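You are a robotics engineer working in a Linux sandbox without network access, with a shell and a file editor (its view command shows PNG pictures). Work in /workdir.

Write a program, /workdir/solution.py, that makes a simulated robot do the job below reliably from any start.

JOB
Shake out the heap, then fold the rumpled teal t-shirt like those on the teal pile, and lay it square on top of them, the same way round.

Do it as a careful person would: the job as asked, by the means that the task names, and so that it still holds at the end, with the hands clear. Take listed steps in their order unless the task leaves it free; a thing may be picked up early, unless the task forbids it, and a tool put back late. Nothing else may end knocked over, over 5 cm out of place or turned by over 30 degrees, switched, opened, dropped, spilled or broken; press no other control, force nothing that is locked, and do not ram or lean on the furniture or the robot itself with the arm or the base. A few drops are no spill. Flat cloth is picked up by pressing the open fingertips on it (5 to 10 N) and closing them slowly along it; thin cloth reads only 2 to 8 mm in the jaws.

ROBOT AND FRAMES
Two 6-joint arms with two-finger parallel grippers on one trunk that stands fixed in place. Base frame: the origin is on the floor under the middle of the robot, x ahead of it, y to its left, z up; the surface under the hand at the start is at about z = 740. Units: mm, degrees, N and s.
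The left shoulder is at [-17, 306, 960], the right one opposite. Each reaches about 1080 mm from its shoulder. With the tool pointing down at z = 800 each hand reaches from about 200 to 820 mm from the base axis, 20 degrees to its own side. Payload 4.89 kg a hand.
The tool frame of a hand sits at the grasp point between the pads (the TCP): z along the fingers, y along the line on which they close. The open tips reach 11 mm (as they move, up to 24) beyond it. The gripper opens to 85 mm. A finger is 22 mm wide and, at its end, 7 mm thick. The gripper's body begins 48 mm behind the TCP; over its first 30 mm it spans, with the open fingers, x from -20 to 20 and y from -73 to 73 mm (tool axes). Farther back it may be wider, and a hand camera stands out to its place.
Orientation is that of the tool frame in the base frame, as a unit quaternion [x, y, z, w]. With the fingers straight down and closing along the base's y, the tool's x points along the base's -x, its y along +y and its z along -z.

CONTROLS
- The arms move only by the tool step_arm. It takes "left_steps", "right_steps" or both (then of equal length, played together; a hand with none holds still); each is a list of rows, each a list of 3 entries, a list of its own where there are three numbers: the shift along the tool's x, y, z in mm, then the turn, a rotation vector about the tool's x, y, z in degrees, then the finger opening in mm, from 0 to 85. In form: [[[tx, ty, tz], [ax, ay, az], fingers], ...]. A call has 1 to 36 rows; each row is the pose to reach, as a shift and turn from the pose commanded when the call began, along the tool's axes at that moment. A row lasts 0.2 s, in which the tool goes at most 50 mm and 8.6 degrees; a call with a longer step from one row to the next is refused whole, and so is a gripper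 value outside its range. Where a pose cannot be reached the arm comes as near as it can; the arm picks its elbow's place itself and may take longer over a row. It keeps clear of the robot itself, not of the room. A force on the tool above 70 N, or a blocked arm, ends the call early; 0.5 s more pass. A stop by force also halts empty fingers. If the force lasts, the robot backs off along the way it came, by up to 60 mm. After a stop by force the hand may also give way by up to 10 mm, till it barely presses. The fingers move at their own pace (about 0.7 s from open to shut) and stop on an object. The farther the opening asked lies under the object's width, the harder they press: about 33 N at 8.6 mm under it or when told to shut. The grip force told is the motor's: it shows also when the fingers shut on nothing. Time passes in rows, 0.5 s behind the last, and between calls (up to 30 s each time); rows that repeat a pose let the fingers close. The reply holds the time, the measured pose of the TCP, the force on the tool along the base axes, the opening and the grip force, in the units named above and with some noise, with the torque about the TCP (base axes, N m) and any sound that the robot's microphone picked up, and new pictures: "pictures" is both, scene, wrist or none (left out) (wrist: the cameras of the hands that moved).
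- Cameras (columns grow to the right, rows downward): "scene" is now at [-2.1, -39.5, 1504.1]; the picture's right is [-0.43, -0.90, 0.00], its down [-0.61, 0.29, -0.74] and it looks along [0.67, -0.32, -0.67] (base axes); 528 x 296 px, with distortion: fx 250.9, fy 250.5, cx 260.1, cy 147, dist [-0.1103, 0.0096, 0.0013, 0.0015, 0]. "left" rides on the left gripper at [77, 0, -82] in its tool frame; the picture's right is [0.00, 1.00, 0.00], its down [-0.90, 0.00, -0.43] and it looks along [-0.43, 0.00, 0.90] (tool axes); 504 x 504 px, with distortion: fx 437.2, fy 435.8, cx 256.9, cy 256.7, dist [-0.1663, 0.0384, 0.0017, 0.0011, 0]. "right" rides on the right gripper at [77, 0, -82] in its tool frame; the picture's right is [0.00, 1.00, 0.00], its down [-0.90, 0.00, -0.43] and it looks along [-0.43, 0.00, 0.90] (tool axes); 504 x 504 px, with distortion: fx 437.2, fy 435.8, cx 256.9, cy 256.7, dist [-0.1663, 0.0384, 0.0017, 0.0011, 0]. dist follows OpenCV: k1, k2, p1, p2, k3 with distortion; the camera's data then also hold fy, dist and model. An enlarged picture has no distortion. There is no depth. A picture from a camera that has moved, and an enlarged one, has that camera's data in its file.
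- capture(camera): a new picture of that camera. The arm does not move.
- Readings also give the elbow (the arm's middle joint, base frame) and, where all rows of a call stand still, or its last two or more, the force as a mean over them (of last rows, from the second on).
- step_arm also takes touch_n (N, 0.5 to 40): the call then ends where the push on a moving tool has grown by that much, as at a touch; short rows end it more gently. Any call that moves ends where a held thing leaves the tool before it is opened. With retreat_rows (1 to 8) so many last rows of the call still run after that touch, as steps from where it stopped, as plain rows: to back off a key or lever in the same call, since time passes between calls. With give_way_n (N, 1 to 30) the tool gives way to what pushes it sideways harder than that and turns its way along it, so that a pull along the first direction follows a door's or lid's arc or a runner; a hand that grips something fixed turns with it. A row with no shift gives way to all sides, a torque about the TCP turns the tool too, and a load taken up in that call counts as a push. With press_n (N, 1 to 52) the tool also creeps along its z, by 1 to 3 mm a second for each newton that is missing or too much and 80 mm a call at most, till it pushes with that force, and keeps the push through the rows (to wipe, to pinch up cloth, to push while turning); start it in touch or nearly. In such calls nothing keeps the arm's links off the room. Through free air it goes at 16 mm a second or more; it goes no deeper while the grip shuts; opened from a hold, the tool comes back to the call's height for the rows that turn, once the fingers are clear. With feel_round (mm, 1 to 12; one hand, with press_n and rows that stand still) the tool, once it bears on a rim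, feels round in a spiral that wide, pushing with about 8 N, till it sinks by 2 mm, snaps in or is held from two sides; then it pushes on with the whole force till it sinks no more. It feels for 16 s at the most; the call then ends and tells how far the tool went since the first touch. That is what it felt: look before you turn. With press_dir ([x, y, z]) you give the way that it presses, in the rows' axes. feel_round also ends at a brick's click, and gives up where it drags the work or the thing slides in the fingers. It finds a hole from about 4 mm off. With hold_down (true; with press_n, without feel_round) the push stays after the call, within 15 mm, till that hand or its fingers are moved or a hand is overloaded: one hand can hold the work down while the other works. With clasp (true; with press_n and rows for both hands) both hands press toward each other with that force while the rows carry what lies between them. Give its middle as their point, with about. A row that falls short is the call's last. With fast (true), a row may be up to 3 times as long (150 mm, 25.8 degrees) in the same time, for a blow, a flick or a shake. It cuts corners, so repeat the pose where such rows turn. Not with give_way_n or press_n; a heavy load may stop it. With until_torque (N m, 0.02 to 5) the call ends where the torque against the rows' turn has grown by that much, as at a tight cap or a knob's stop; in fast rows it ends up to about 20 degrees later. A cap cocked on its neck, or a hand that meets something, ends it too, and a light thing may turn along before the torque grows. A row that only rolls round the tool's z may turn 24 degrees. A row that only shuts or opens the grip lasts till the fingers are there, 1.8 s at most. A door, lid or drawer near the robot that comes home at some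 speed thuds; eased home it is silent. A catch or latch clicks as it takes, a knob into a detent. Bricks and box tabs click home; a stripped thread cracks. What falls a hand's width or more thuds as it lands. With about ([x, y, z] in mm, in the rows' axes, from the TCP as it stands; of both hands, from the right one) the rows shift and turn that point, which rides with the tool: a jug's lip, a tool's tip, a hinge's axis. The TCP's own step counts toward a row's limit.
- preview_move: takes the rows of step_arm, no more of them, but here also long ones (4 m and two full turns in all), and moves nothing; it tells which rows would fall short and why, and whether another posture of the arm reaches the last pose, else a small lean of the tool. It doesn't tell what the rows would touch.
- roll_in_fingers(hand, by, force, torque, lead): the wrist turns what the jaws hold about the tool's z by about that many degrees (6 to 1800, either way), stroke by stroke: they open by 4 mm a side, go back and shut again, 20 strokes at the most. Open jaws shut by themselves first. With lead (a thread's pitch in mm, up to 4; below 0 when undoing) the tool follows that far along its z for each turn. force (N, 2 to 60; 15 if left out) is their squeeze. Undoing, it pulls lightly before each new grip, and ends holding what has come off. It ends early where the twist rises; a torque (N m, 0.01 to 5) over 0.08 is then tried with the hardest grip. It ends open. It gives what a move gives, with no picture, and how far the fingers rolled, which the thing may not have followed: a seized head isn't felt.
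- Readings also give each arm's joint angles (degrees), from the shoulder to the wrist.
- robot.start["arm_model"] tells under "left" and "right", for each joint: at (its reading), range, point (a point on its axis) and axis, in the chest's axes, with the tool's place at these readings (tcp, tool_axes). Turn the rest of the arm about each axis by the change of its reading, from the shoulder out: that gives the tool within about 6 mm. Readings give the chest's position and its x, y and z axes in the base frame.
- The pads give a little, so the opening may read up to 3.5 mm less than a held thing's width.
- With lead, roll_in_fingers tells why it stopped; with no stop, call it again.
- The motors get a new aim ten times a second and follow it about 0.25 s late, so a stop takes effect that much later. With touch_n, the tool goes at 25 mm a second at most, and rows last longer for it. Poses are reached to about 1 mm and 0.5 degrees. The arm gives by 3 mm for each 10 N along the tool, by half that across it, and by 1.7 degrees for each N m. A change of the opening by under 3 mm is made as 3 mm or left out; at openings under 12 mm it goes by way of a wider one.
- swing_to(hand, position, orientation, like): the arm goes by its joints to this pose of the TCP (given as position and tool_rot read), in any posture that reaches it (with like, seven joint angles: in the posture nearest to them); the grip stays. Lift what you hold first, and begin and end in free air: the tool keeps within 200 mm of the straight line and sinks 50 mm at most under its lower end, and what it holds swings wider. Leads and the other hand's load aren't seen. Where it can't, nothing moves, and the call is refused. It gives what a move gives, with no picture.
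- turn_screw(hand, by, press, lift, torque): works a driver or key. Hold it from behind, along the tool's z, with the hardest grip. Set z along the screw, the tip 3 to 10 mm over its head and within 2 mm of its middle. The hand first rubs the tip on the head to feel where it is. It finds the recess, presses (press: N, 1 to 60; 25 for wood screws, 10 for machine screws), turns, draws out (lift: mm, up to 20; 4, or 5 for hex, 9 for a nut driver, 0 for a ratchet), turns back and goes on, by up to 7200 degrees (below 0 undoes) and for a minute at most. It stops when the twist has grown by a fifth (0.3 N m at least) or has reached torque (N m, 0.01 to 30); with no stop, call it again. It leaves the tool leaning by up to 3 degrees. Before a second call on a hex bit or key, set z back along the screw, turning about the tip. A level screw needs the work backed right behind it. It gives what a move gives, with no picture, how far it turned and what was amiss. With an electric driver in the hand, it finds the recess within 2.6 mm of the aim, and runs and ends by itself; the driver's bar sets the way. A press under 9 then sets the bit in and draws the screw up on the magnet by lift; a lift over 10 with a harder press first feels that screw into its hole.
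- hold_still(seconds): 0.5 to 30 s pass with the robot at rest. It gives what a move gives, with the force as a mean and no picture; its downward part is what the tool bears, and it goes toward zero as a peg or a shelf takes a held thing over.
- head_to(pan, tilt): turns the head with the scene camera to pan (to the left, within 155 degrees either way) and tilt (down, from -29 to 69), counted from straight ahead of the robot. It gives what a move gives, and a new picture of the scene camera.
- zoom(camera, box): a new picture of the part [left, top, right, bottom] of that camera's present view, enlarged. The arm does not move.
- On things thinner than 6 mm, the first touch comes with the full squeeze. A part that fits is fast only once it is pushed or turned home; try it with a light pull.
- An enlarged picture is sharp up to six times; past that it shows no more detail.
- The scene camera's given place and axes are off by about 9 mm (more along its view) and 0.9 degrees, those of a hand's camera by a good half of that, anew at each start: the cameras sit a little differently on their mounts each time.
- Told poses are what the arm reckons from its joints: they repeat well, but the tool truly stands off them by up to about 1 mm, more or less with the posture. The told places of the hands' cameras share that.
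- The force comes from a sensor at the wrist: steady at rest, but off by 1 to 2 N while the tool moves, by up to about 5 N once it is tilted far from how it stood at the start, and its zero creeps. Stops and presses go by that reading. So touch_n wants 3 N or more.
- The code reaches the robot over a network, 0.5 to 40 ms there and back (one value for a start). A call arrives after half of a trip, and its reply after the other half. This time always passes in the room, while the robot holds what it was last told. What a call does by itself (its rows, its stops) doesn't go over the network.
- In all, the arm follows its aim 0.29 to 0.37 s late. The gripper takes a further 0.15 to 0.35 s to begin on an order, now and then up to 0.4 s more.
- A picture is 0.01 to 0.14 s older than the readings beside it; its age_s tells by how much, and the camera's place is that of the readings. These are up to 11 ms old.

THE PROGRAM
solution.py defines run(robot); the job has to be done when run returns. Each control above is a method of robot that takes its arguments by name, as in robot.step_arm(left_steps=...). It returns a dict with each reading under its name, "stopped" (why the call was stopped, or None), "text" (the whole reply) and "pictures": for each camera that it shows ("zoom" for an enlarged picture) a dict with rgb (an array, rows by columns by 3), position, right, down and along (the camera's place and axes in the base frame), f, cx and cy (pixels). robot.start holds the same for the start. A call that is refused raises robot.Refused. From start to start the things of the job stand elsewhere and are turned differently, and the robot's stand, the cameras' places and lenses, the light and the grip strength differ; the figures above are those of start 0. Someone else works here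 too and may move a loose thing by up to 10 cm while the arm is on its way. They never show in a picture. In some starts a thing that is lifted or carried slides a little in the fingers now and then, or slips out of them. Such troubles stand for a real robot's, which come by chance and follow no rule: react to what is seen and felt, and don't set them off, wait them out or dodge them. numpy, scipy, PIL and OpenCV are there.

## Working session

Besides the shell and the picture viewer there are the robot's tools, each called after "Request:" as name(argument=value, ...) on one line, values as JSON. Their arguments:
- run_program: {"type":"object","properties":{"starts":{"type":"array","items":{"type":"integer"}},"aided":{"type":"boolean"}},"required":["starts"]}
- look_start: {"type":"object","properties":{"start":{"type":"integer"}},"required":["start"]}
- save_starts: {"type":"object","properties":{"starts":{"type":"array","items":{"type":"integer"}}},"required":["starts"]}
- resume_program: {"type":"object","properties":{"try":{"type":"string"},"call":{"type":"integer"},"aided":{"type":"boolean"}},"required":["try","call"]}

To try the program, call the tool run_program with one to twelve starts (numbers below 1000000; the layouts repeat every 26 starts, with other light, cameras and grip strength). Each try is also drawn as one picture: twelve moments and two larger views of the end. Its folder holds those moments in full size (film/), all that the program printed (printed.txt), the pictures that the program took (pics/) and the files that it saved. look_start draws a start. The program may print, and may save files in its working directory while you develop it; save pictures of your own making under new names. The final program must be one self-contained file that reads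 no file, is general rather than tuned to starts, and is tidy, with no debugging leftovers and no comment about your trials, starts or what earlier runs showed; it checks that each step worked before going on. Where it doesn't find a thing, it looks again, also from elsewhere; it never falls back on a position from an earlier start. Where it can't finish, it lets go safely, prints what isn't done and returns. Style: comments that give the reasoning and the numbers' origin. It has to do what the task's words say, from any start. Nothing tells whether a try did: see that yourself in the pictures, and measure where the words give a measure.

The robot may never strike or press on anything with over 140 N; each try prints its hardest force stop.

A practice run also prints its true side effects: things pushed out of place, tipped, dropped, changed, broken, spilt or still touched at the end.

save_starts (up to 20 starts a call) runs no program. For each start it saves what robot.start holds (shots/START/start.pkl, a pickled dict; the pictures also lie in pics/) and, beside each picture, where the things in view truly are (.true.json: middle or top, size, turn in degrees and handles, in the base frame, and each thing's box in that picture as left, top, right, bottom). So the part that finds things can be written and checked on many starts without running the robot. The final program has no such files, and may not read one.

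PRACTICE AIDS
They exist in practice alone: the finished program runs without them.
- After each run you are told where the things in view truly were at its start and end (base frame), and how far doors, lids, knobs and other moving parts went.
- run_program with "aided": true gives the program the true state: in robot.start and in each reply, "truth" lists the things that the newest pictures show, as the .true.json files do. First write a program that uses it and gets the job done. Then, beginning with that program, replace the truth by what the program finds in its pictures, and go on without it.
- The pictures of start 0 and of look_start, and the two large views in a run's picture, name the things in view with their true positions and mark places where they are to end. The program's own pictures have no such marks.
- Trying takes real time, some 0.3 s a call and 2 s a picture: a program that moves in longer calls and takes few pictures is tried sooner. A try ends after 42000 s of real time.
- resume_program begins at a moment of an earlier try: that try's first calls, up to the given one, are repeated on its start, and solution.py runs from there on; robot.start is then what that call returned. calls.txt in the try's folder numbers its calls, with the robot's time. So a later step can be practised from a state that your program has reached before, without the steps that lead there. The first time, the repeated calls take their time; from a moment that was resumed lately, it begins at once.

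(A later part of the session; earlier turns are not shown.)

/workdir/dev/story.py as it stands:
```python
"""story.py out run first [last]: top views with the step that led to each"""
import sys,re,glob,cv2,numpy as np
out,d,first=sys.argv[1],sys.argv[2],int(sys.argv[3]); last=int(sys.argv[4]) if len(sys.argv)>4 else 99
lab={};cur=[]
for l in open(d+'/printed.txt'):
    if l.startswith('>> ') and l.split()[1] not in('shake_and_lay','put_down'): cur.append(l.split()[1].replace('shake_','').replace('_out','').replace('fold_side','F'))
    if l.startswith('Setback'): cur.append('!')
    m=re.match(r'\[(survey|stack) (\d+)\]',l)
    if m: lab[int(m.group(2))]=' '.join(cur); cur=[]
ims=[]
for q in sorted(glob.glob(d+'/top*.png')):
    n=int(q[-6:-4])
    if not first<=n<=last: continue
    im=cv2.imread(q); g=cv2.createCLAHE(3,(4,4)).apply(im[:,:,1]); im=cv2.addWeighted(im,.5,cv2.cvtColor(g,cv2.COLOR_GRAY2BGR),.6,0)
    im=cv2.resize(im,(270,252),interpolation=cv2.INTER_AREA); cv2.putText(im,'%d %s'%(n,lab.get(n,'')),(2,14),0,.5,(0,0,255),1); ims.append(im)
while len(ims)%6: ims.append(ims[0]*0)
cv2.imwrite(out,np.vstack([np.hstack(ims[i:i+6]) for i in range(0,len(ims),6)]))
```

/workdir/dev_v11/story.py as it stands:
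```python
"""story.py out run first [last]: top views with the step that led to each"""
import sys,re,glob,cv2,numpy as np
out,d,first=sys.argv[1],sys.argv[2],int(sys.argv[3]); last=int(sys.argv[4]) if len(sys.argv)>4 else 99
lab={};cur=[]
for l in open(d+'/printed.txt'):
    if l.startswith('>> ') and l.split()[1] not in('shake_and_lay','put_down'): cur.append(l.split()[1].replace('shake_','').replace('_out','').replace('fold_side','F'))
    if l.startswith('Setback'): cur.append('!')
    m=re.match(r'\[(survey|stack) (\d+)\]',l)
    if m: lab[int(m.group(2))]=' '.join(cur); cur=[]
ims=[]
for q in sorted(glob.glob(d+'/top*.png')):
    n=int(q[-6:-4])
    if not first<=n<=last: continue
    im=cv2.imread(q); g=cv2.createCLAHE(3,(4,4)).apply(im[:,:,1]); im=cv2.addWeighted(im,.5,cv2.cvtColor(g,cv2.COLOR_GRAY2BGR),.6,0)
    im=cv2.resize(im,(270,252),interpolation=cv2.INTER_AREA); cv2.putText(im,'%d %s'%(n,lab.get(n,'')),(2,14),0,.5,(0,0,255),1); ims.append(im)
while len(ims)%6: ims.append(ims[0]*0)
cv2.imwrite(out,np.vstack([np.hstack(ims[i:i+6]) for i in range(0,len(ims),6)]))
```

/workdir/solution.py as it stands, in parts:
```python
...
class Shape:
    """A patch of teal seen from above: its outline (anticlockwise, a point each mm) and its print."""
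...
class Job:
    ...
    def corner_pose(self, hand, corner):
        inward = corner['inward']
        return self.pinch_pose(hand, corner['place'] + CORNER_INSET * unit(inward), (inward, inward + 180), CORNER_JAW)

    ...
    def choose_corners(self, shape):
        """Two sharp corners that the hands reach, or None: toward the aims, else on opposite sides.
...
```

View /workdir/view/a.png

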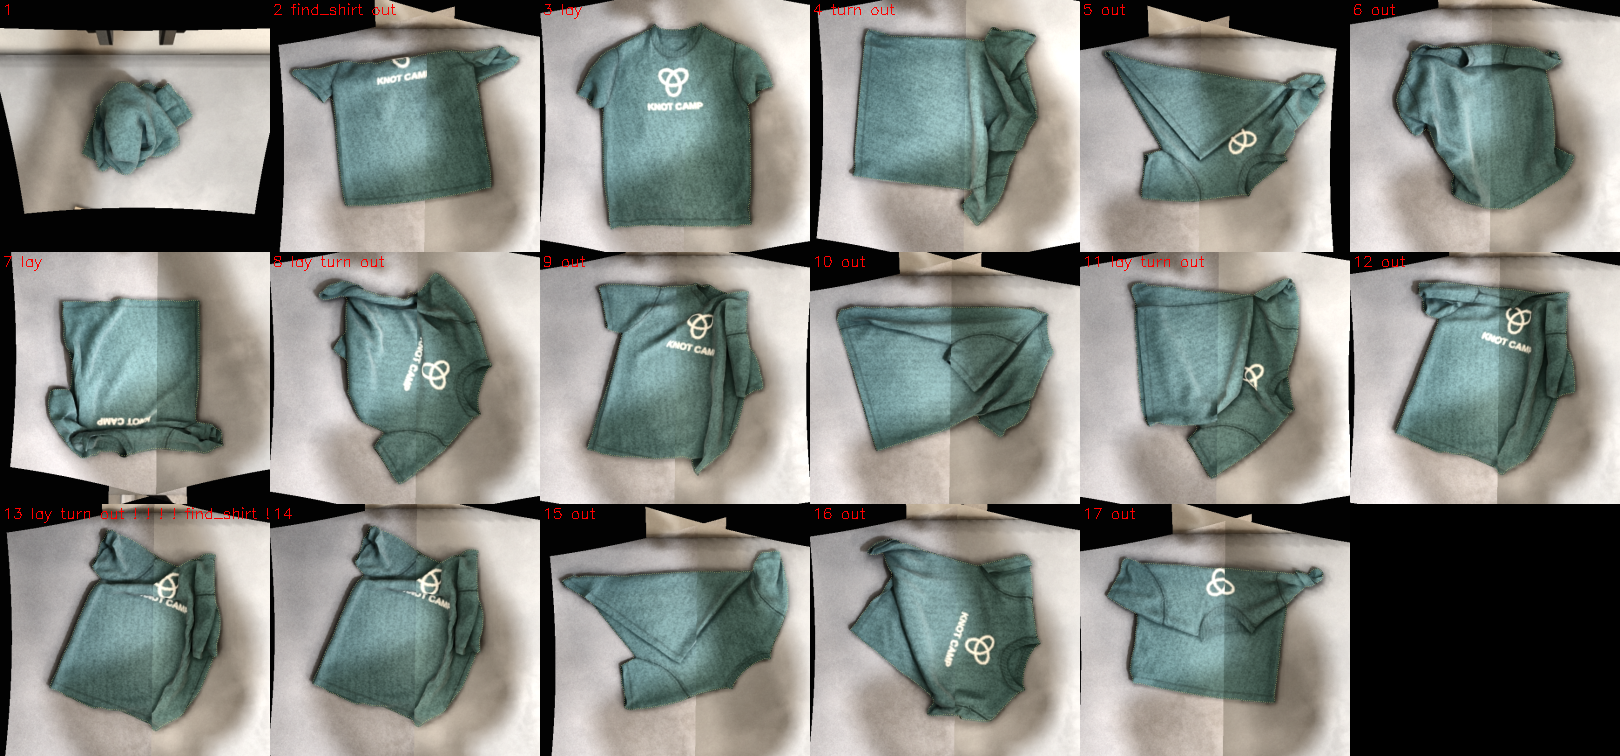

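View /workdir/view/b.png

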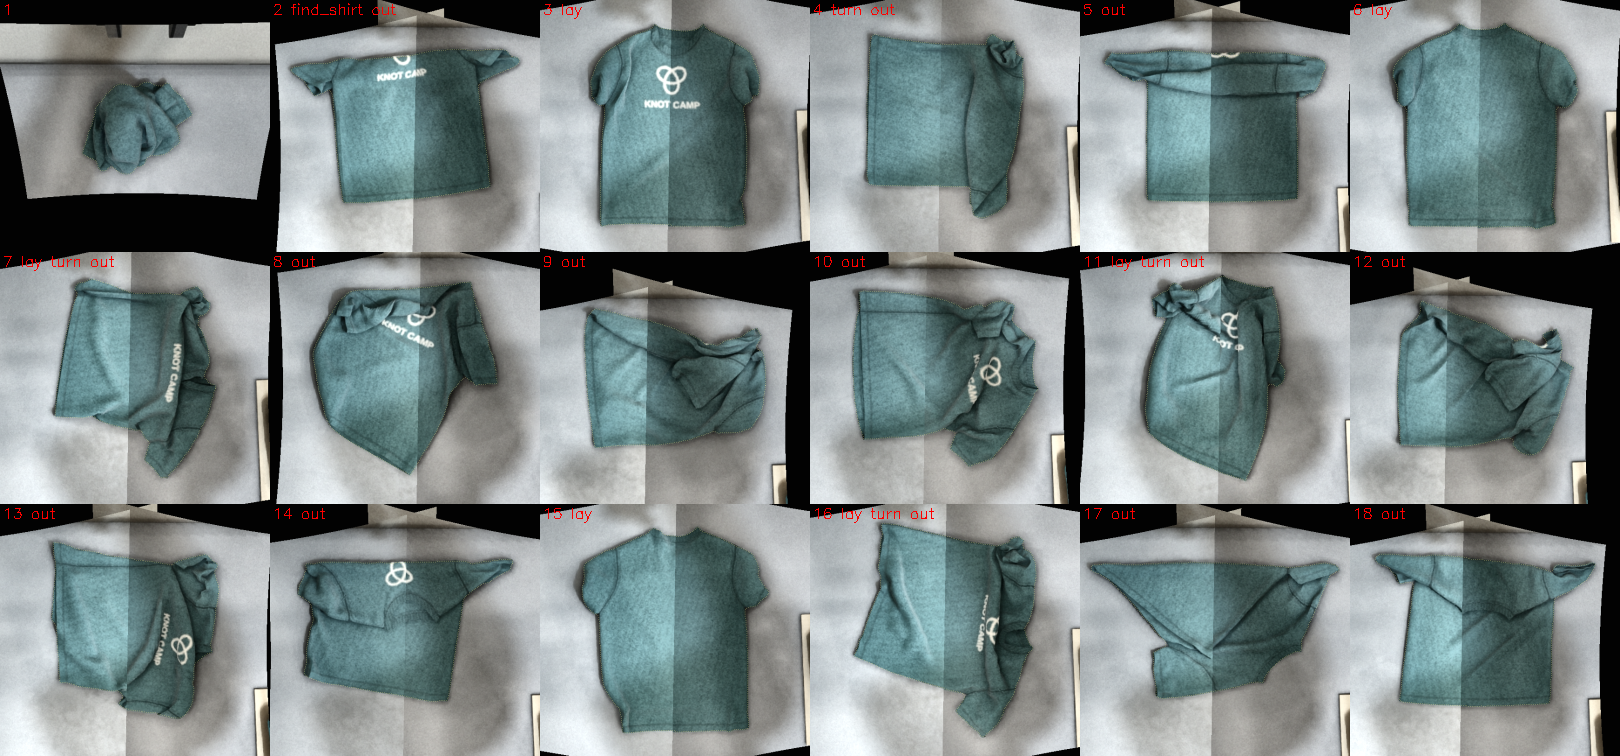

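View /workdir/view/c.png

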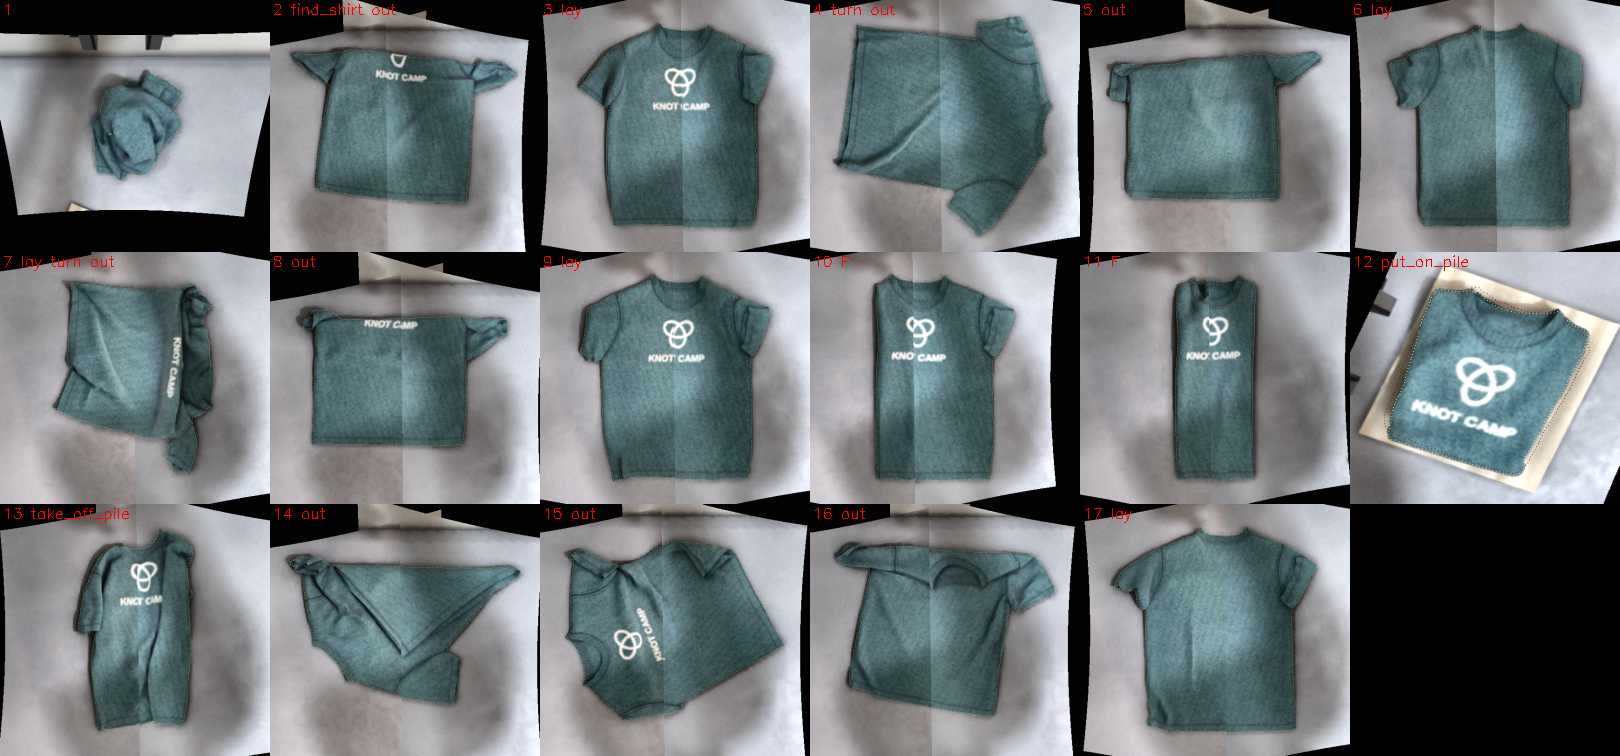

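```bash
cd /workdir && for k in 242 243 244; do echo == $k; grep -v '^ *$' runs/037_start$k/printed.txt | sed '/solution.py/,$d' | grep -vE '^    truth|shift|piles|^pile|lifted|tips' | grep -B5 -A1 'fell short' | cut -c1-170 | head -34; done; head -c 1500 runs/037_start242/calls.txt; ls runs/037_start242 | head -50
```

```text
== 242
    spread False 385.7 [472.5 160.3] -26.1 L [151. 158. 167. 238. 150.  21.] R [113. 139. 137. 135.  88.  67.] hem True
>> lay_out t 380.5
>> turn t 380.5 1
>> shake_out t 380.5
[pinched] real 4703 t 397 L z766.5 F2.7 o2.9 g19 R z767.1 F3.1 o3.2 g17
Setback: an arm fell short.
>> put_down t 398.9 True
Setback while letting go: an arm fell short.
>> put_down t 401.1 True
Setback while letting go: an arm fell short.
>> put_down t 402.6 False
Setback while letting go: an arm fell short.
>> find_shirt t 405.1
Setback: an arm fell short.
>> put_down t 407.2 True
== 243
>> shake_and_lay t 107.2
[survey 4] real 1066 t 118 L z1113.1 F0.0 o24.0 g0 R z1113.8 F0.1 o24.0 g0
    not spread; hem False area 126243.2
>> shake_out t 118.4
[pinched] real 1125 t 129 L z765.3 F5.9 o3.1 g42 R z766.1 F5.0 o1.7 g41
Setback: an arm fell short.
>> put_down t 131.2 True
>> trail t 135.9
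Setback while letting go: an arm fell short.
>> put_down t 139.0 True
>> trail t 142.5
Setback while letting go: an arm fell short.
>> put_down t 143.6 False
Setback while letting go: an arm fell short.
>> find_shirt t 147.8
== 244
>> shake_and_lay t 424.9
[survey 14] real 5905 t 439 L z1115.4 F0.2 o24.0 g0 R z1112.3 F0.2 o24.0 g0
    spread False 394.3 [346.4 112.2] -5.0 L [82. 86. 82. 88. 89. 66.] R [132. 141. 135. 109.  96.  77.] hem False
>> shake_out t 439.0
[pinched] real 5961 t 446 L z766.9 F5.2 o2.0 g39 R z768.8 F4.6 o1.6 g40
Setback: an arm fell short.
>> put_down t 447.6 True
Setback while letting go: an arm fell short.
>> put_down t 449.9 True
Setback while letting go: an arm fell short.
>> put_down t 451.4 False
Setback while letting go: an arm fell short.
>> find_shirt t 453.4
Setback: an arm fell short.
>> put_down t 456.3 True
>> find_shirt t 460.3
[survey 15] real 6058 t 466 L z1119.2 F0.3 o24.4 g0 R z1113.8 F0.0 o24.4 g0
    spread False 396.6 [341.9  81.9] -0.5 L [76. 96. 98. 98. 95. 79.] R [ 91. 109. 106.  99.  90.  76.] hem False
>> shake_out t 465.8
Setback: an arm fell short.
>> put_down t 468.9 True
1 2.9 s step_arm
2 6.8 s step_arm
3 11.0 s step_arm
4 13.5 s step_arm
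5 14.8 s head_to
6 14.9 s zoom
7 17.2 s step_arm
8 20.5 s step_arm
9 21.9 s step_arm
10 24.7 s step_arm
11 27.1 s step_arm
12 29.7 s step_arm
13 32.0 s step_arm
14 33.1 s head_to
15 33.1 s zoom
16 35.6 s step_arm
17 35.8 s preview_move
18 39.0 s step_arm
19 40.3 s step_arm
20 46.6 s step_arm
21 48.8 s step_arm
22 52.9 s step_arm
23 59.5 s step_arm
24 61.6 s step_arm
25 65.5 s step_arm
26 67.3 s step_arm
27 69.8 s step_arm
28 70.0 s preview_move
29 73.4 s step_arm
30 74.7 s step_arm
31 76.7 s step_arm
32 84.8 s step_arm
33 88.0 s step_arm
34 90.4 s step_arm
35 93.7 s step_arm
36 93.9 s preview_move
37 98.7 s step_arm
38 100.0 s step_arm
39 106.2 s step_arm
40 112.9 s step_arm
41 119.2 s step_arm
42 120.8 s step_arm
43 121.9 s step_arm
44 124.5 s step_arm
45 127.0 s step_arm
46 128.1 s step_arm
47 134.3 s step_arm
48 136.4 s step_arm
49 141.4 s step_arm
50 143.8 s step_arm
51 146.0 s step_arm
52 150.9 s step_arm
53 152.5 s step_arm
54 155.0 s step_arm
55 155.2 s preview_move
56 155.2 s preview_move
57 158.9 s step_arm
58 160.2 s step_arm
59 162.8 s step_arm
60 166.8 s step_arm
61 168.6 s step_arm
62 170.7 s step_arm
63 174.6 s step_arm
64 176.4 s step_arm
65 178.9 s step_arm
66 179.1 s preview_move
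67 183.6 s step_arm
68 184.8 s step_arm
69 191.1 s step_arm
70 193.0 s step_arm
71 197.7 s step_arm
72 199.3 s step_arm
73 201.5 s step_arm
74 205.4 s step_arm
75 207.1 s step_arm
76 209.5 s step_arm
77 209.7 s precalls.txt
film
film.png
pics
printed.txt
shape01.pkl
shape02.pkl
shape03.pkl
shape04.pkl
shape05.pkl
shape06.pkl
shape07.pkl
shape08.pkl
shape09.pkl
shape10.pkl
shape11.pkl
shape12.pkl
shape13.pkl
shape14.pkl
shape15.pkl
shape16.pkl
shape17.pkl
solution.py
top01.png
top02.png
top03.png
top04.png
top05.png
top06.png
top07.png
top08.png
top09.png
top10.png
top11.png
top12.png
top13.png
top14.png
top15.png
top16.png
top17.png
```

```bash
cd /workdir && python3 dev/story.py view/a.png runs/037_start244 1 && python3 dev/story.py view/b.png runs/037_start250 1 && python3 dev/story.py view/c.png runs/037_start245 1
```

```text
(no output)
```

View /workdir/view/a.png

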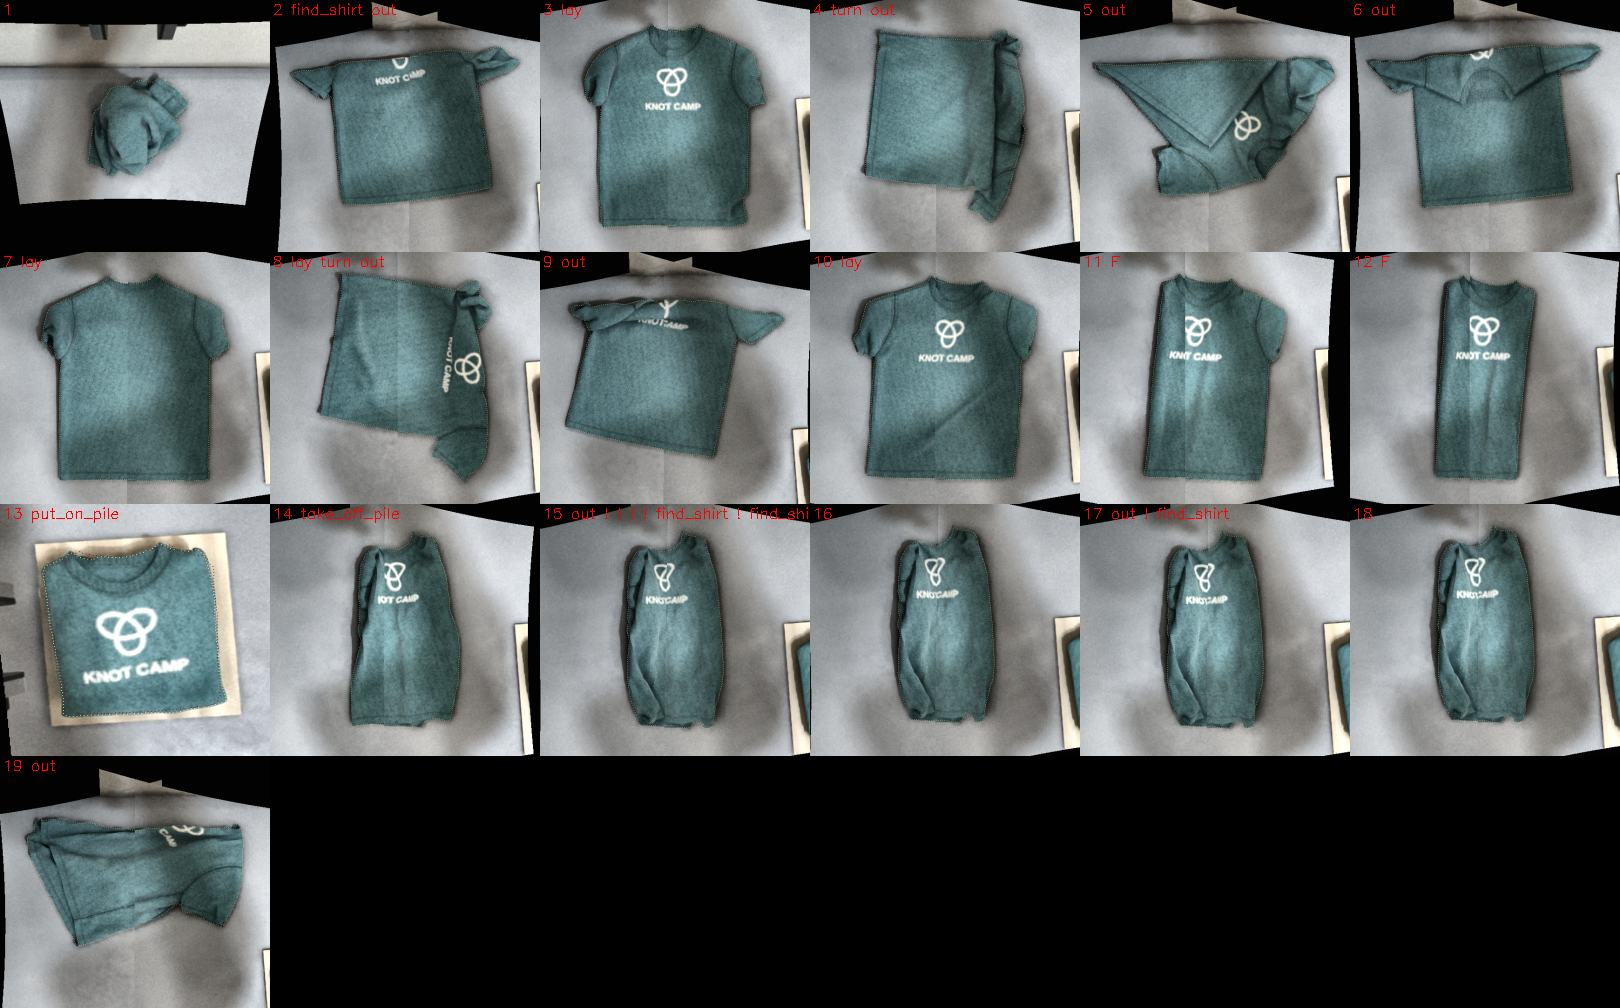

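View /workdir/view/b.png

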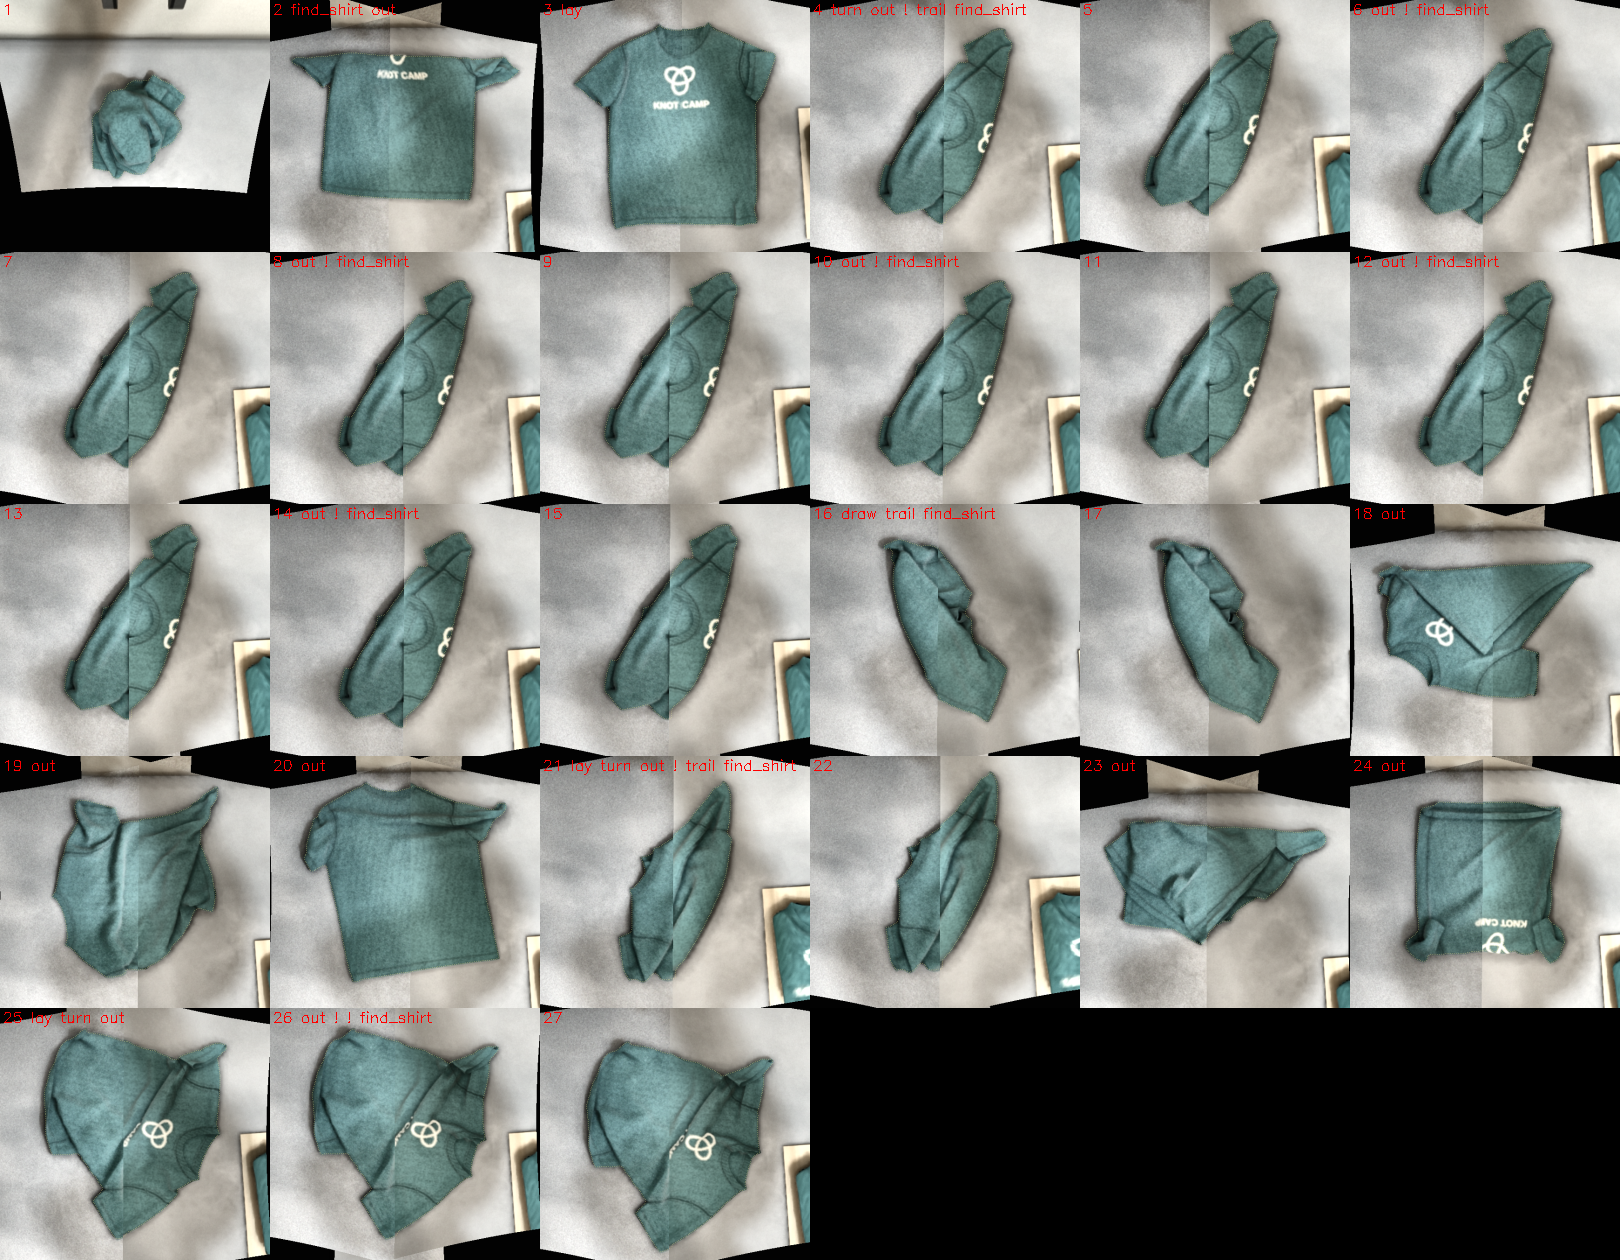

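View /workdir/view/c.png

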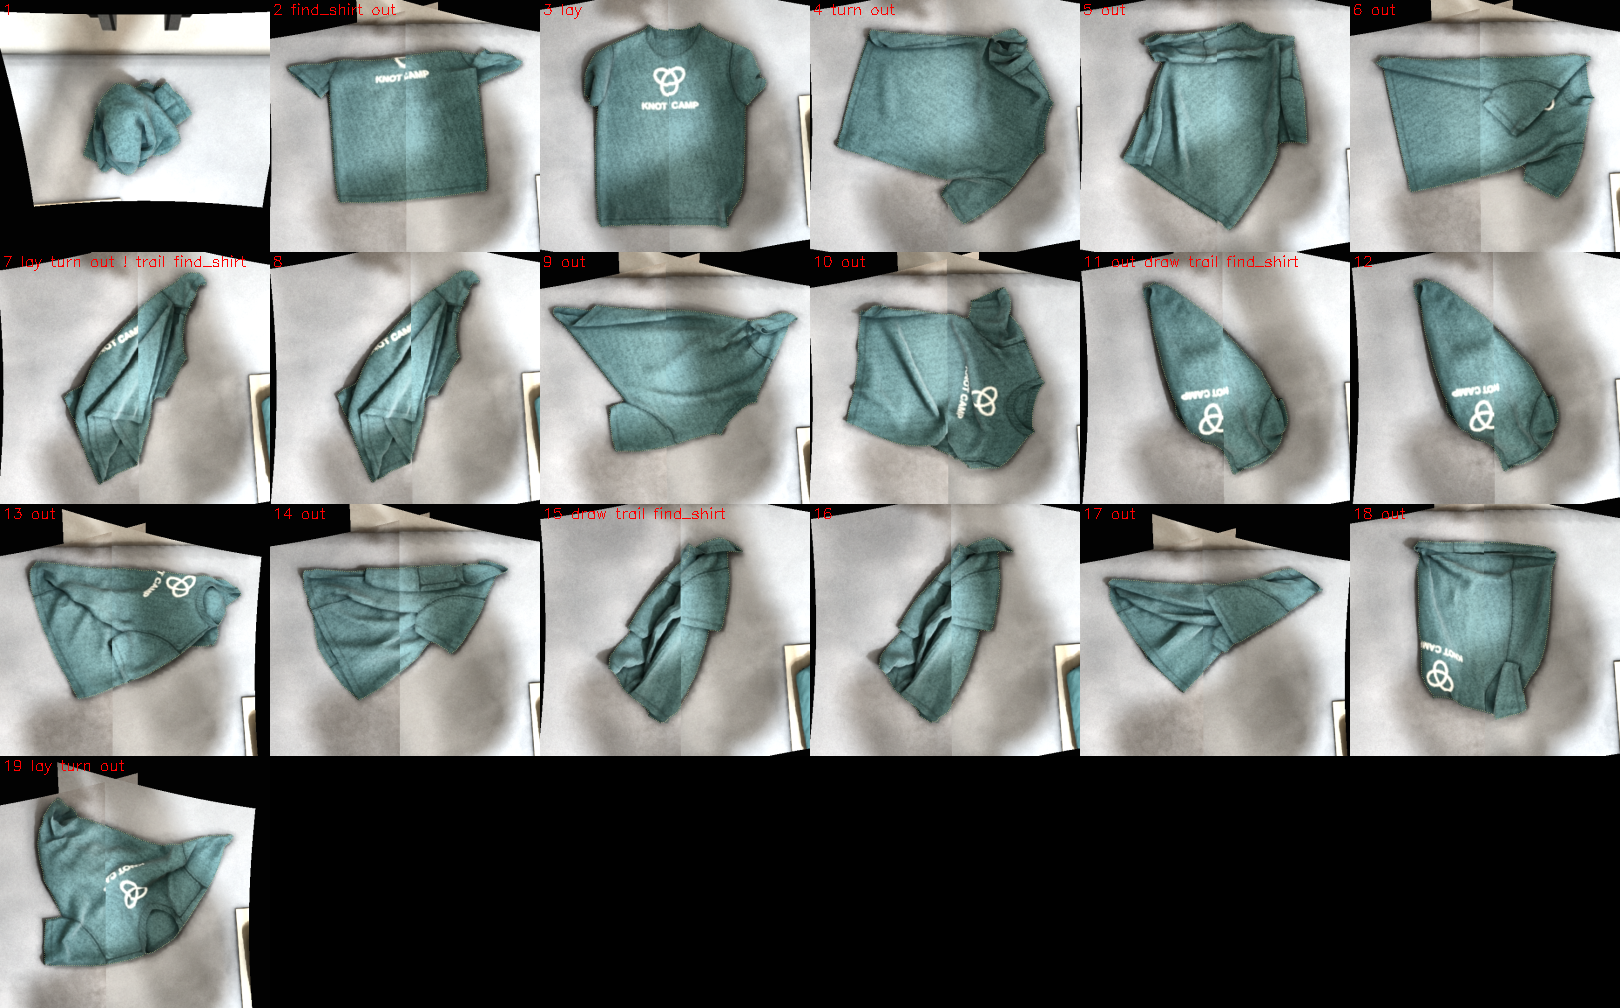

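```bash
cd /workdir && cat dev/mock.py | head -120; cat dev/xb.sh; cat dev/p9_probe.py; grep -h -i -A3 "fall short\|falls short\|would fall" runs/0[0-2]*/printed.txt | cut -c1-400 | sort | uniq -c | sort -rn | head -12
```

```text
"""Kinematic stand-in for the robot with a scripted flat shirt: only to catch coding errors."""
import sys,os,pickle,json,numpy as np,cv2,importlib.util
from scipy.spatial.transform import Rotation as Rot
sp=importlib.util.spec_from_file_location('sol',sys.argv[1]); S=importlib.util.module_from_spec(sp); sp.loader.exec_module(S)
class Refused(Exception): pass
half=[(0,160),(255,160),(250,205),(325,240),(385,130),(408,60),(428,50)]
FLAT=np.array(half+[(s,-w) for s,w in half[::-1]],float)
HEAP=np.array([(36,-123),(101,-70),(85,-50),(100,-20),(110,20),(90,55),(42,77),(-60,106),(-72,75),(-95,64),(-85,40),(-100,10),(-72,-30),(-55,-80),(-27,-98),(5,-92)],float)
class Robot:
    Refused=Refused
    def __init__(s,k):
        s.start=pickle.load(open(f'/workdir/shots/{k}/start.pkl','rb')); s.t=0; s.n=0
        T=json.load(open(f'/workdir/shots/{k}/pics/000_scene.true.json'))['things']
        s.start['truth']=T; s.pile=T[1]; c=np.array(T[0]['centre'][:2]); th=S.bearing(np.array(T[0]['neck'][:2])-c)+22
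        s.poly=c+HEAP@Rot.from_euler('z',th,degrees=True).as_matrix()[:2,:2].T
        s.p={h:np.array(s.start[h+'_position']) for h in S.HANDS}; s.r={h:Rot.from_quat(s.start[h+'_tool_rot']) for h in S.HANDS}; s.j={h:85 for h in S.HANDS}
        s.stage=0; s.empty=set()
        s.fing={h:s.start['pictures'][h]['rgb'] for h in S.HANDS}
    def render(s,c,hand=None):
        H,W=(504,504) if hand else (296,528)
        im=np.full((H,W,3),(135,130,132),np.uint8); cam=S.Camera(dict(c,rgb=im))
        def fill(P,z,col):
            P=np.concatenate([np.linspace(a,b,30) for a,b in zip(P,np.roll(P,-1,0))]); u,v=cam.pixels(np.c_[P,np.full(len(P),z)]); ok=u!=-9
            if ok.sum()>3: cv2.fillPoly(im,[(np.c_[u,v][ok]*16).astype(np.int32)],col,cv2.LINE_AA,4)
        if s.poly is not None: fill(s.poly,743,(40,105,110))
        if s.poly is not None and s.stage>1: fill(np.array([(560,s.y-55),(585,s.y-55),(585,s.y+55),(560,s.y+55)]),743,(200,195,170))
        f=S.Frame(s.pile['centre'][:2],S.unit(s.pile['yaw']+90))
        fill(np.array([f.at(*q) for q in [(-114,-94),(88,-94),(114,-50),(114,50),(88,94),(-114,94)]]),788,(40,105,110))
        for q in ([(-62,-55),(-50,-55),(-50,55),(-62,55)],[(-35,-10),(15,-25),(15,25),(-35,10)]): fill(np.array([f.at(*x) for x in q]),788,(200,195,170))
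        if hand:
            for x in ([(60,335),(88,335),(100,385),(50,503),(0,503),(0,420)],[(454,335),(426,335),(414,385),(464,503),(503,503),(503,420)]): cv2.fillPoly(im,[np.array(x)],(20,20,20))
        return dict(c,rgb=im)
    def hcam(s,h):
        r=s.r[h]; return s.render(dict(position=s.p[h]+r.apply([77,0,-82]),right=r.apply([0,1,0]),down=r.apply([-.903,0,-.43]),along=r.apply([-.43,0,.903]),f=437.2,fy=435.8,cx=256.9,cy=256.7,dist=[-.1663,.0384,.0017,.0011,0]),h)
    def rep(s,pics={}):
        d=dict(t=s.t,stopped=None,text='',pictures=pics)
        for h in S.HANDS: d.update({h+'_position':s.p[h].tolist(),h+'_tool_rot':s.r[h].as_quat().tolist(),h+'_opening':max(0 if h in s.empty else 4,s.j[h]),h+'_ft_force':[0,0,0],h+'_grasp_force':30})
        return d
    def head_to(s,pan,tilt): return s.rep()
    def hold_still(s,seconds): return s.rep()
    def preview_move(s,**k): return dict(text='every row is in reach',stopped=None)
    def capture(s,camera): return s.rep({camera:s.hcam(camera) if camera!='scene' else s.zoom('scene',[0,0,528,296])['pictures']['zoom']})
    def zoom(s,camera,box):
        k=528/(box[2]-box[0])*.95
        return s.rep({'zoom':s.render(dict(position=[-4,0,1492],right=[0,-1,0],down=[-.766,0,-.643],along=[.643,0,-.766],f=251*k,cx=264+(260-(box[0]+box[2])/2)*k,cy=148+(147-(box[1]+box[3])/2)*k))})
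    def release(s):
        s.stage+=1; y=(s.p['left'][1]+s.p['right'][1])/2
        if s.stage==1: s.poly=np.array([(465,y+160),(465,y-160),(690,y-160),(700,y-205),(745,y-255),(750,y-160),(750,y+160),(745,y+255),(700,y+205),(690,y+160)])
        if s.stage==2: s.y=y; s.poly=np.c_[283+FLAT[:,0],y+FLAT[:,1]]
        if s.stage in (3,4):
            if y>s.y: s.poly[:,1]=np.minimum(s.poly[:,1],s.y+94)
            else: s.poly[:,1]=np.maximum(s.poly[:,1],s.y-94)
        if s.stage==5: s.poly=None
        if s.stage==6: s.poly=np.array([(400,y-90),(630,y-90),(650,y-53),(630,y),(650,y+53),(630,y+90),(400,y+90)])
        if s.stage==7: s.stage=1; s.release()
    def step_arm(s,pictures=None,fast=False,touch_n=None,press_n=None,**k):
        rel=False; st=None
        for h in S.HANDS:
            rows=k.get(h+'_steps')
            if not rows: continue
            assert len(rows)<=36; json.dumps(rows)
            if touch_n and len(rows)>3: rows=rows[:len(rows)*2//3]; st='force changed by as much as was asked'
            p0,r0=s.p[h],s.r[h]
            if len(rows)==9 and rows[0][2]==30 and rows[-1][2]==0: s.empty.add(h)
            if press_n: s.empty=set()
            for t,a,j in rows:
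                p,r=p0+r0.apply(t),r0*Rot.from_rotvec(a,degrees=True); m=3 if fast else 1
                assert np.linalg.norm(p-s.p[h])<=50*m and np.degrees((s.r[h].inv()*r).magnitude())<=8.6*m and 0<=j<=85,(h,np.linalg.norm(p-s.p[h]),np.degrees((s.r[h].inv()*r).magnitude()))
                rel|=s.j[h]==0 and j>0; s.p[h],s.r[h],s.j[h]=p,r,j
                z=r.apply([0,0,1]); lean=np.degrees(np.arccos(np.clip(-z[2],-1,1)))*S.unit(S.bearing(z)); P=S.Pose(p+24*z,0,lean)
                e=S.wrist_point(h,P)
                if np.linalg.norm(e-S.SHOULDER[h])>815 or e[1]>528 or np.hypot(*(p-242*z-S.SHOULDER[h])[:2])<245: print('   MOCK reach/wall',h,p.round(),np.linalg.norm(e-S.SHOULDER[h]).round(),e.round())
            n=len(rows)
        s.t+=.2*n+.5
        if rel and not s.empty: s.release()
        r=s.rep({h:s.hcam(h) for h in S.HANDS if pictures and k.get(h+'_steps')}); r['stopped']=st
        return r
os.makedirs('/tmp/mock',exist_ok=True); os.chdir('/tmp/mock')
for k in sys.argv[2:]:
    sp.loader.exec_module(S); S.run(Robot(int(k)))
cd /workdir; sh dev/build.sh; cat dev/p7_states.py dev/p9_resume.py dev/$1 >> solution.py; python3 -c "import ast;ast.parse(open('solution.py').read())"

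import types
def run(robot):
    for t in robot.start['truth']:
        if t['name'] == 'teal t-shirt':
            k = int(np.argmin(np.linalg.norm(np.array(HEAPS) - t['centre'][:2], axis=1)))
    job = Job(robot); arms = job.arms
    job.stand_clear()
    STOPS = []; inner = robot.step_arm
    def step(**k):
        r = inner(**k); STOPS.append(int(max(np.linalg.norm(r[h + '_ft_force']) for h in HANDS))); return r
    arms.robot = types.SimpleNamespace(step_arm=step)
    def go(tag, paths, **kw):
        paths = {h: p if isinstance(p, list) else [p] for h, p in paths.items()}
        try: arms.move(paths, **kw); bad = ''
        except Setback as e: bad = ' SHORT ' + ''
        off = [np.round(arms.measured(h, paths[h][-1].yaw, 0).tip - paths[h][-1].tip).astype(int).tolist() for h in HANDS]
        print('  ', tag, off, 'lean', [np.round(paths[h][-1].lean).astype(int).tolist() for h in HANDS], bad)
        if bad: print('     joints', arms.reply['left_joint angles'], arms.reply['right_joint angles'])
    for n, spread in CASES[k]:
        x, y, a = PILES[n]; print('pile', n, PILES[n], 'spread', spread)
        job.pile = types.SimpleNamespace(frame=Frame([x - 3, y - 2], unit(a)), length=226, width=183); job.pile_top = 776
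        hang = 226 - 28; end = 113 - hang - 3
        stages = [job.on_pile_at(end + way * hang, height * hang, spread, TOE_IN) for way, height in DRAW] + [job.on_pile_at(end, PACKET + 8, spread)]
        go('start', stages[0]); go('draw', {h: [s[h] for s in stages[1:]] for h in HANDS})
        try: job.sweep_off(job.on_pile_at(end - 25, PACKET + 4, spread, jaw=30)); print('   sweep ok', [np.round(arms.pose[h].lean) for h in HANDS])
        except Setback as e: print('   sweep SHORT', e)
        go('down', stages[-1])
        try: job.put_down(True); print('   put_down ok')
        except Setback as e: print('   put_down', e)
        go('view', {'left': Pose([450, 130, 1000], -70), 'right': reaching('right', Pose([*job.pile.frame.at(0, 44), 776 + 330], bearing(job.pile.frame.across), -16 * job.pile.frame.across))})
        go('sq0', job.on_pile_at(-70, 150, 135, 20, 30)); go('sq1', job.on_pile_at(-70, 30, 135, 20, 30)); go('sq2', job.on_pile_at(-70, 30, 90, 20, 30)); go('over', job.on_pile_at(-77, 150, 94, jaw=56)); go('take', job.on_pile_at(-77, 30, 54, jaw=46)); go('lift', job.on_pile_at(-77 + 136, 246, 54))
    print('stops', STOPS)
    for _ in range(40): print(' ' * 100)
      4 --
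      1 rightside Rnear | every row is in reach
      1 rightside Rnear end | every row is in reach
      1 pile 540 -370 810 p35 | left hand would fall short: row 1 (row 1: joint 3 at its end (1 is at the shoulder); short by 6.0 mm and 1.0 degrees; another posture of the arm reaches the last pose)
      1 pile 540 -370 810 p0 | every row is in reach
      1 pile 540 -370 1030 p35 | left hand would fall short: row 1, 2 (row 1: joint 3 at its end (1 is at the shoulder); short by 68.0 mm and 11.0 degrees; no clear posture reaches the last pose from here; it does with the tool turned by [-14.0, -20.0, 17.0] degrees about the base axes)
      1 pile 540 -370 1030 p20 | left hand would fall short: row 1, 2 (row 1: joint 3 at its end (1 is at the shoulder); short by 45.0 mm and 4.0 degrees; another posture of the arm reaches the last pose)
      1 pile 540 -370 1030 p0 | every row is in reach
      1 pile 300 -370 810 p35 | every row is in reach
      1 pile 300 -370 810 p20 | every row is in reach
      1 pile 300 -370 810 p0 | left hand would fall short: row 2 (row 2: the arm would meet the other arm; short by 119.0 mm and 0.0 degrees; another posture of the arm reaches the last pose) right hand would fall short: row 2 (row 2: the arm would meet the other arm; short by 90.0 mm and 0.0 degrees; another posture of the arm reaches the last pose)
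      1 pile 300 -270 810 p35 | every row is in reach
```

```bash
cd /workdir && for k in 247 250 251 253; do echo == $k; grep -v '^ *$' runs/037_start$k/printed.txt | sed '/solution.py/,$d' | grep -vE '^    truth|shift|piles|^pile|lifted|tips' | grep -B6 -m2 -E 'fell short|blocked' | cut -c1-210 | head -24; done; grep -h "NOT APART" runs/037_*/printed.txt | wc -l
```

```text
== 247
>> turn t 87.8 -1
>> shake_out t 87.8
[pinched] real 1104 t 107 L z768.6 F2.0 o2.1 g16 R z767.6 F5.8 o2.1 g33
Setback: stopped in row 20 (left hand): the held thing left the tool; the commanded pose is now the measured one.
>> put_down t 111.9 True
>> trail t 116.5
Setback while letting go: an arm fell short.
>> put_down t 119.1 True
>> trail t 123.7
Setback while letting go: an arm fell short.
== 250
[pinched] real 4423 t 467 L z768.1 F7.0 o1.5 g22 R z766.0 F5.4 o3.5 g22
>> shake_and_lay t 477.0
[survey 25] real 4655 t 488 L z1114.0 F-0.5 o24.4 g0 R z1114.1 F0.4 o23.5 g0
    spread False 413.9 [351.5  36.6] 21.0 L [ 99.  89. 139. 149. 129. 101.] R [ 43. 163. 227. 250. 141.  89.] hem False
>> shake_out t 488.3
[pinched] real 4799 t 505 L z766.3 F2.0 o4.0 g21 R z765.8 F6.8 o2.0 g21
Setback: an arm fell short.
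>> put_down t 505.4 True
Setback while letting go: an arm fell short.
== 251
[pinched] real 876 t 97 L z766.8 F6.3 o2.0 g24 R z766.6 F2.4 o3.2 g21
>> shake_and_lay t 105.2
[survey 4] real 1168 t 116 L z1114.6 F-0.6 o24.4 g0 R z1114.4 F1.0 o24.1 g0
    not spread; hem True area 117670.4
>> shake_out t 116.3
[pinched] real 1237 t 128 L z767.6 F6.6 o3.6 g24 R z765.9 F5.7 o2.9 g24
Setback: an arm fell short.
>> put_down t 129.8 True
>> trail t 134.7
Setback while letting go: an arm fell short.
== 253
[pinched] real 1012 t 100 L z765.9 F8.1 o2.1 g24 R z767.6 F5.3 o3.2 g25
>> shake_and_lay t 107.9
[survey 4] real 1275 t 119 L z1114.1 F-0.8 o23.9 g0 R z1114.2 F0.1 o23.9 g0
    spread False 378.3 [492.9 -45.6] 58.9 L [223. 183. 220. 239. 135.  16.] R [121. 234. 129. 101.  78.  63.] hem True
>> shake_out t 119.1
[pinched] real 1338 t 127 L z765.2 F5.6 o2.8 g25 R z766.7 F7.3 o2.3 g25
Setback: an arm fell short.
1
```

```bash
cd /workdir && cat > dev/jam_cases.py <<'E'
import pickle,sys,numpy as np,importlib.util,types
sp=importlib.util.spec_from_file_location('sol','/workdir/runs/037_start242/solution.py'); S=importlib.util.module_from_spec(sp); sp.loader.exec_module(S)
def load(k,n): return S.Shape(*pickle.load(open(f'/workdir/runs/037_start{k}/shape{n:02d}.pkl','rb')))
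job=S.Job.__new__(S.Job); job.missed=[]; job.lane=130.; job.arms=types.SimpleNamespace(keep_apart=lambda s:True)
out=[]
for k,n,aims in((243,4,S.CUFFS_ACROSS),(251,4,S.CUFFS_ACROSS),(253,4,S.CUFFS_ACROSS),(250,25,S.CUFFS_ACROSS),(244,14,S.CUFFS_ASIDE),(246,4,S.CUFFS_ACROSS),(242,4,S.CUFFS_ACROSS),(249,4,S.CUFFS_ACROSS)):
    job.aims=aims; c=job.choose_corners(load(k,n))
    P={h:job.corner_pose(h,c[h]) for h in S.HANDS}
    print(k,n,*[P[h].v.round() for h in S.HANDS]); out.append([P[h].v.round(1).tolist() for h in S.HANDS])
open('/workdir/dev/x_cases.py','w').write('CASES=%r\n'%out)
E
python3 dev/jam_cases.py; python3 - <<'E'
import pickle
s=pickle.load(open('/workdir/shots/0/start.pkl','rb'))
for j in s['arm_model']['right']['joints'] if 'joints' in s['arm_model']['right'] else [s['arm_model']['right']]: print(j)
print(s['left_joint angles'],s['right_joint angles'])
E
```

```text
243 4 [723. -90. 740. 124.  -0.   0.  24.] [480. -71. 740.  52.   0.   0.  24.]
251 4 [720. -82. 740. 132.  -0.   0.  24.] [450. -40. 740.  53.   0.   0.  24.]
253 4 [735. -73. 740. -38.   0.  -0.  24.] [479. -39. 740.  75.   0.   0.  24.]
250 25 [ 719. -104.  740.  110.   -0.    0.   24.] [539. -89. 740.  76.   0.   0.  24.]
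244 14 [356. 179. 740. -38.   0.  -0.  24.] [368. -12. 740.  38.   0.   0.  24.]
246 4 [ 740.    7.  740. -137.   -0.   -0.   24.] [304.  18. 740.  -4.   0.  -0.  24.]
242 4 [712. -55. 740. 110.  -0.   0.  24.] [546. -60. 740.  77.   0.   0.  24.]
249 4 [709. -45. 740. -38.   0.  -0.  24.] [379. -26. 740.  68.   0.   0.  24.]
{'at': [-28.09, -19.95, 0.0, 117.52, 97.61, 89.96, -28.12], 'range': [[-170.0, 170.0], [-95.0, 112.0], [0.0, 0.0], [2.0, 164.0], [-66.0, 273.0], [-170.0, 170.0], [-175.0, 175.0]], 'point': [[60.0, -420.0, 0.0], [125.0, -298.3, 0.0], [125.0, -298.3, 0.0], [-64.6, -345.5, 399.5], [278.2, -528.5, 347.9], [338.0, -416.5, 347.9], [426.3, -463.6, 247.9]], 'axis': [[0.0, 0.0, 1.0], [0.4709, 0.8822, 0.0], [0.0, 0.0, 0.0], [0.4709, 0.8822, 0.0], [-0.4709, -0.8822, 0.0], [-0.8822, 0.4709, -0.0007], [0.001, 0.0003, -1.0]], 'slides': [False, False, False, False, False, False, False], 'tcp': [426.4, -463.5, 105.9], 'tool_axes': [[-1.0, -0.0005, -0.001], [-0.0005, 1.0, 0.0003], [0.001, 0.0003, -1.0]]}
[34.1, 13.5, 0.0, 80.4, 94.0, 90.0, 34.1] [-28.1, -20.0, 0.0, 117.5, 97.6, 90.0, -28.1]
```

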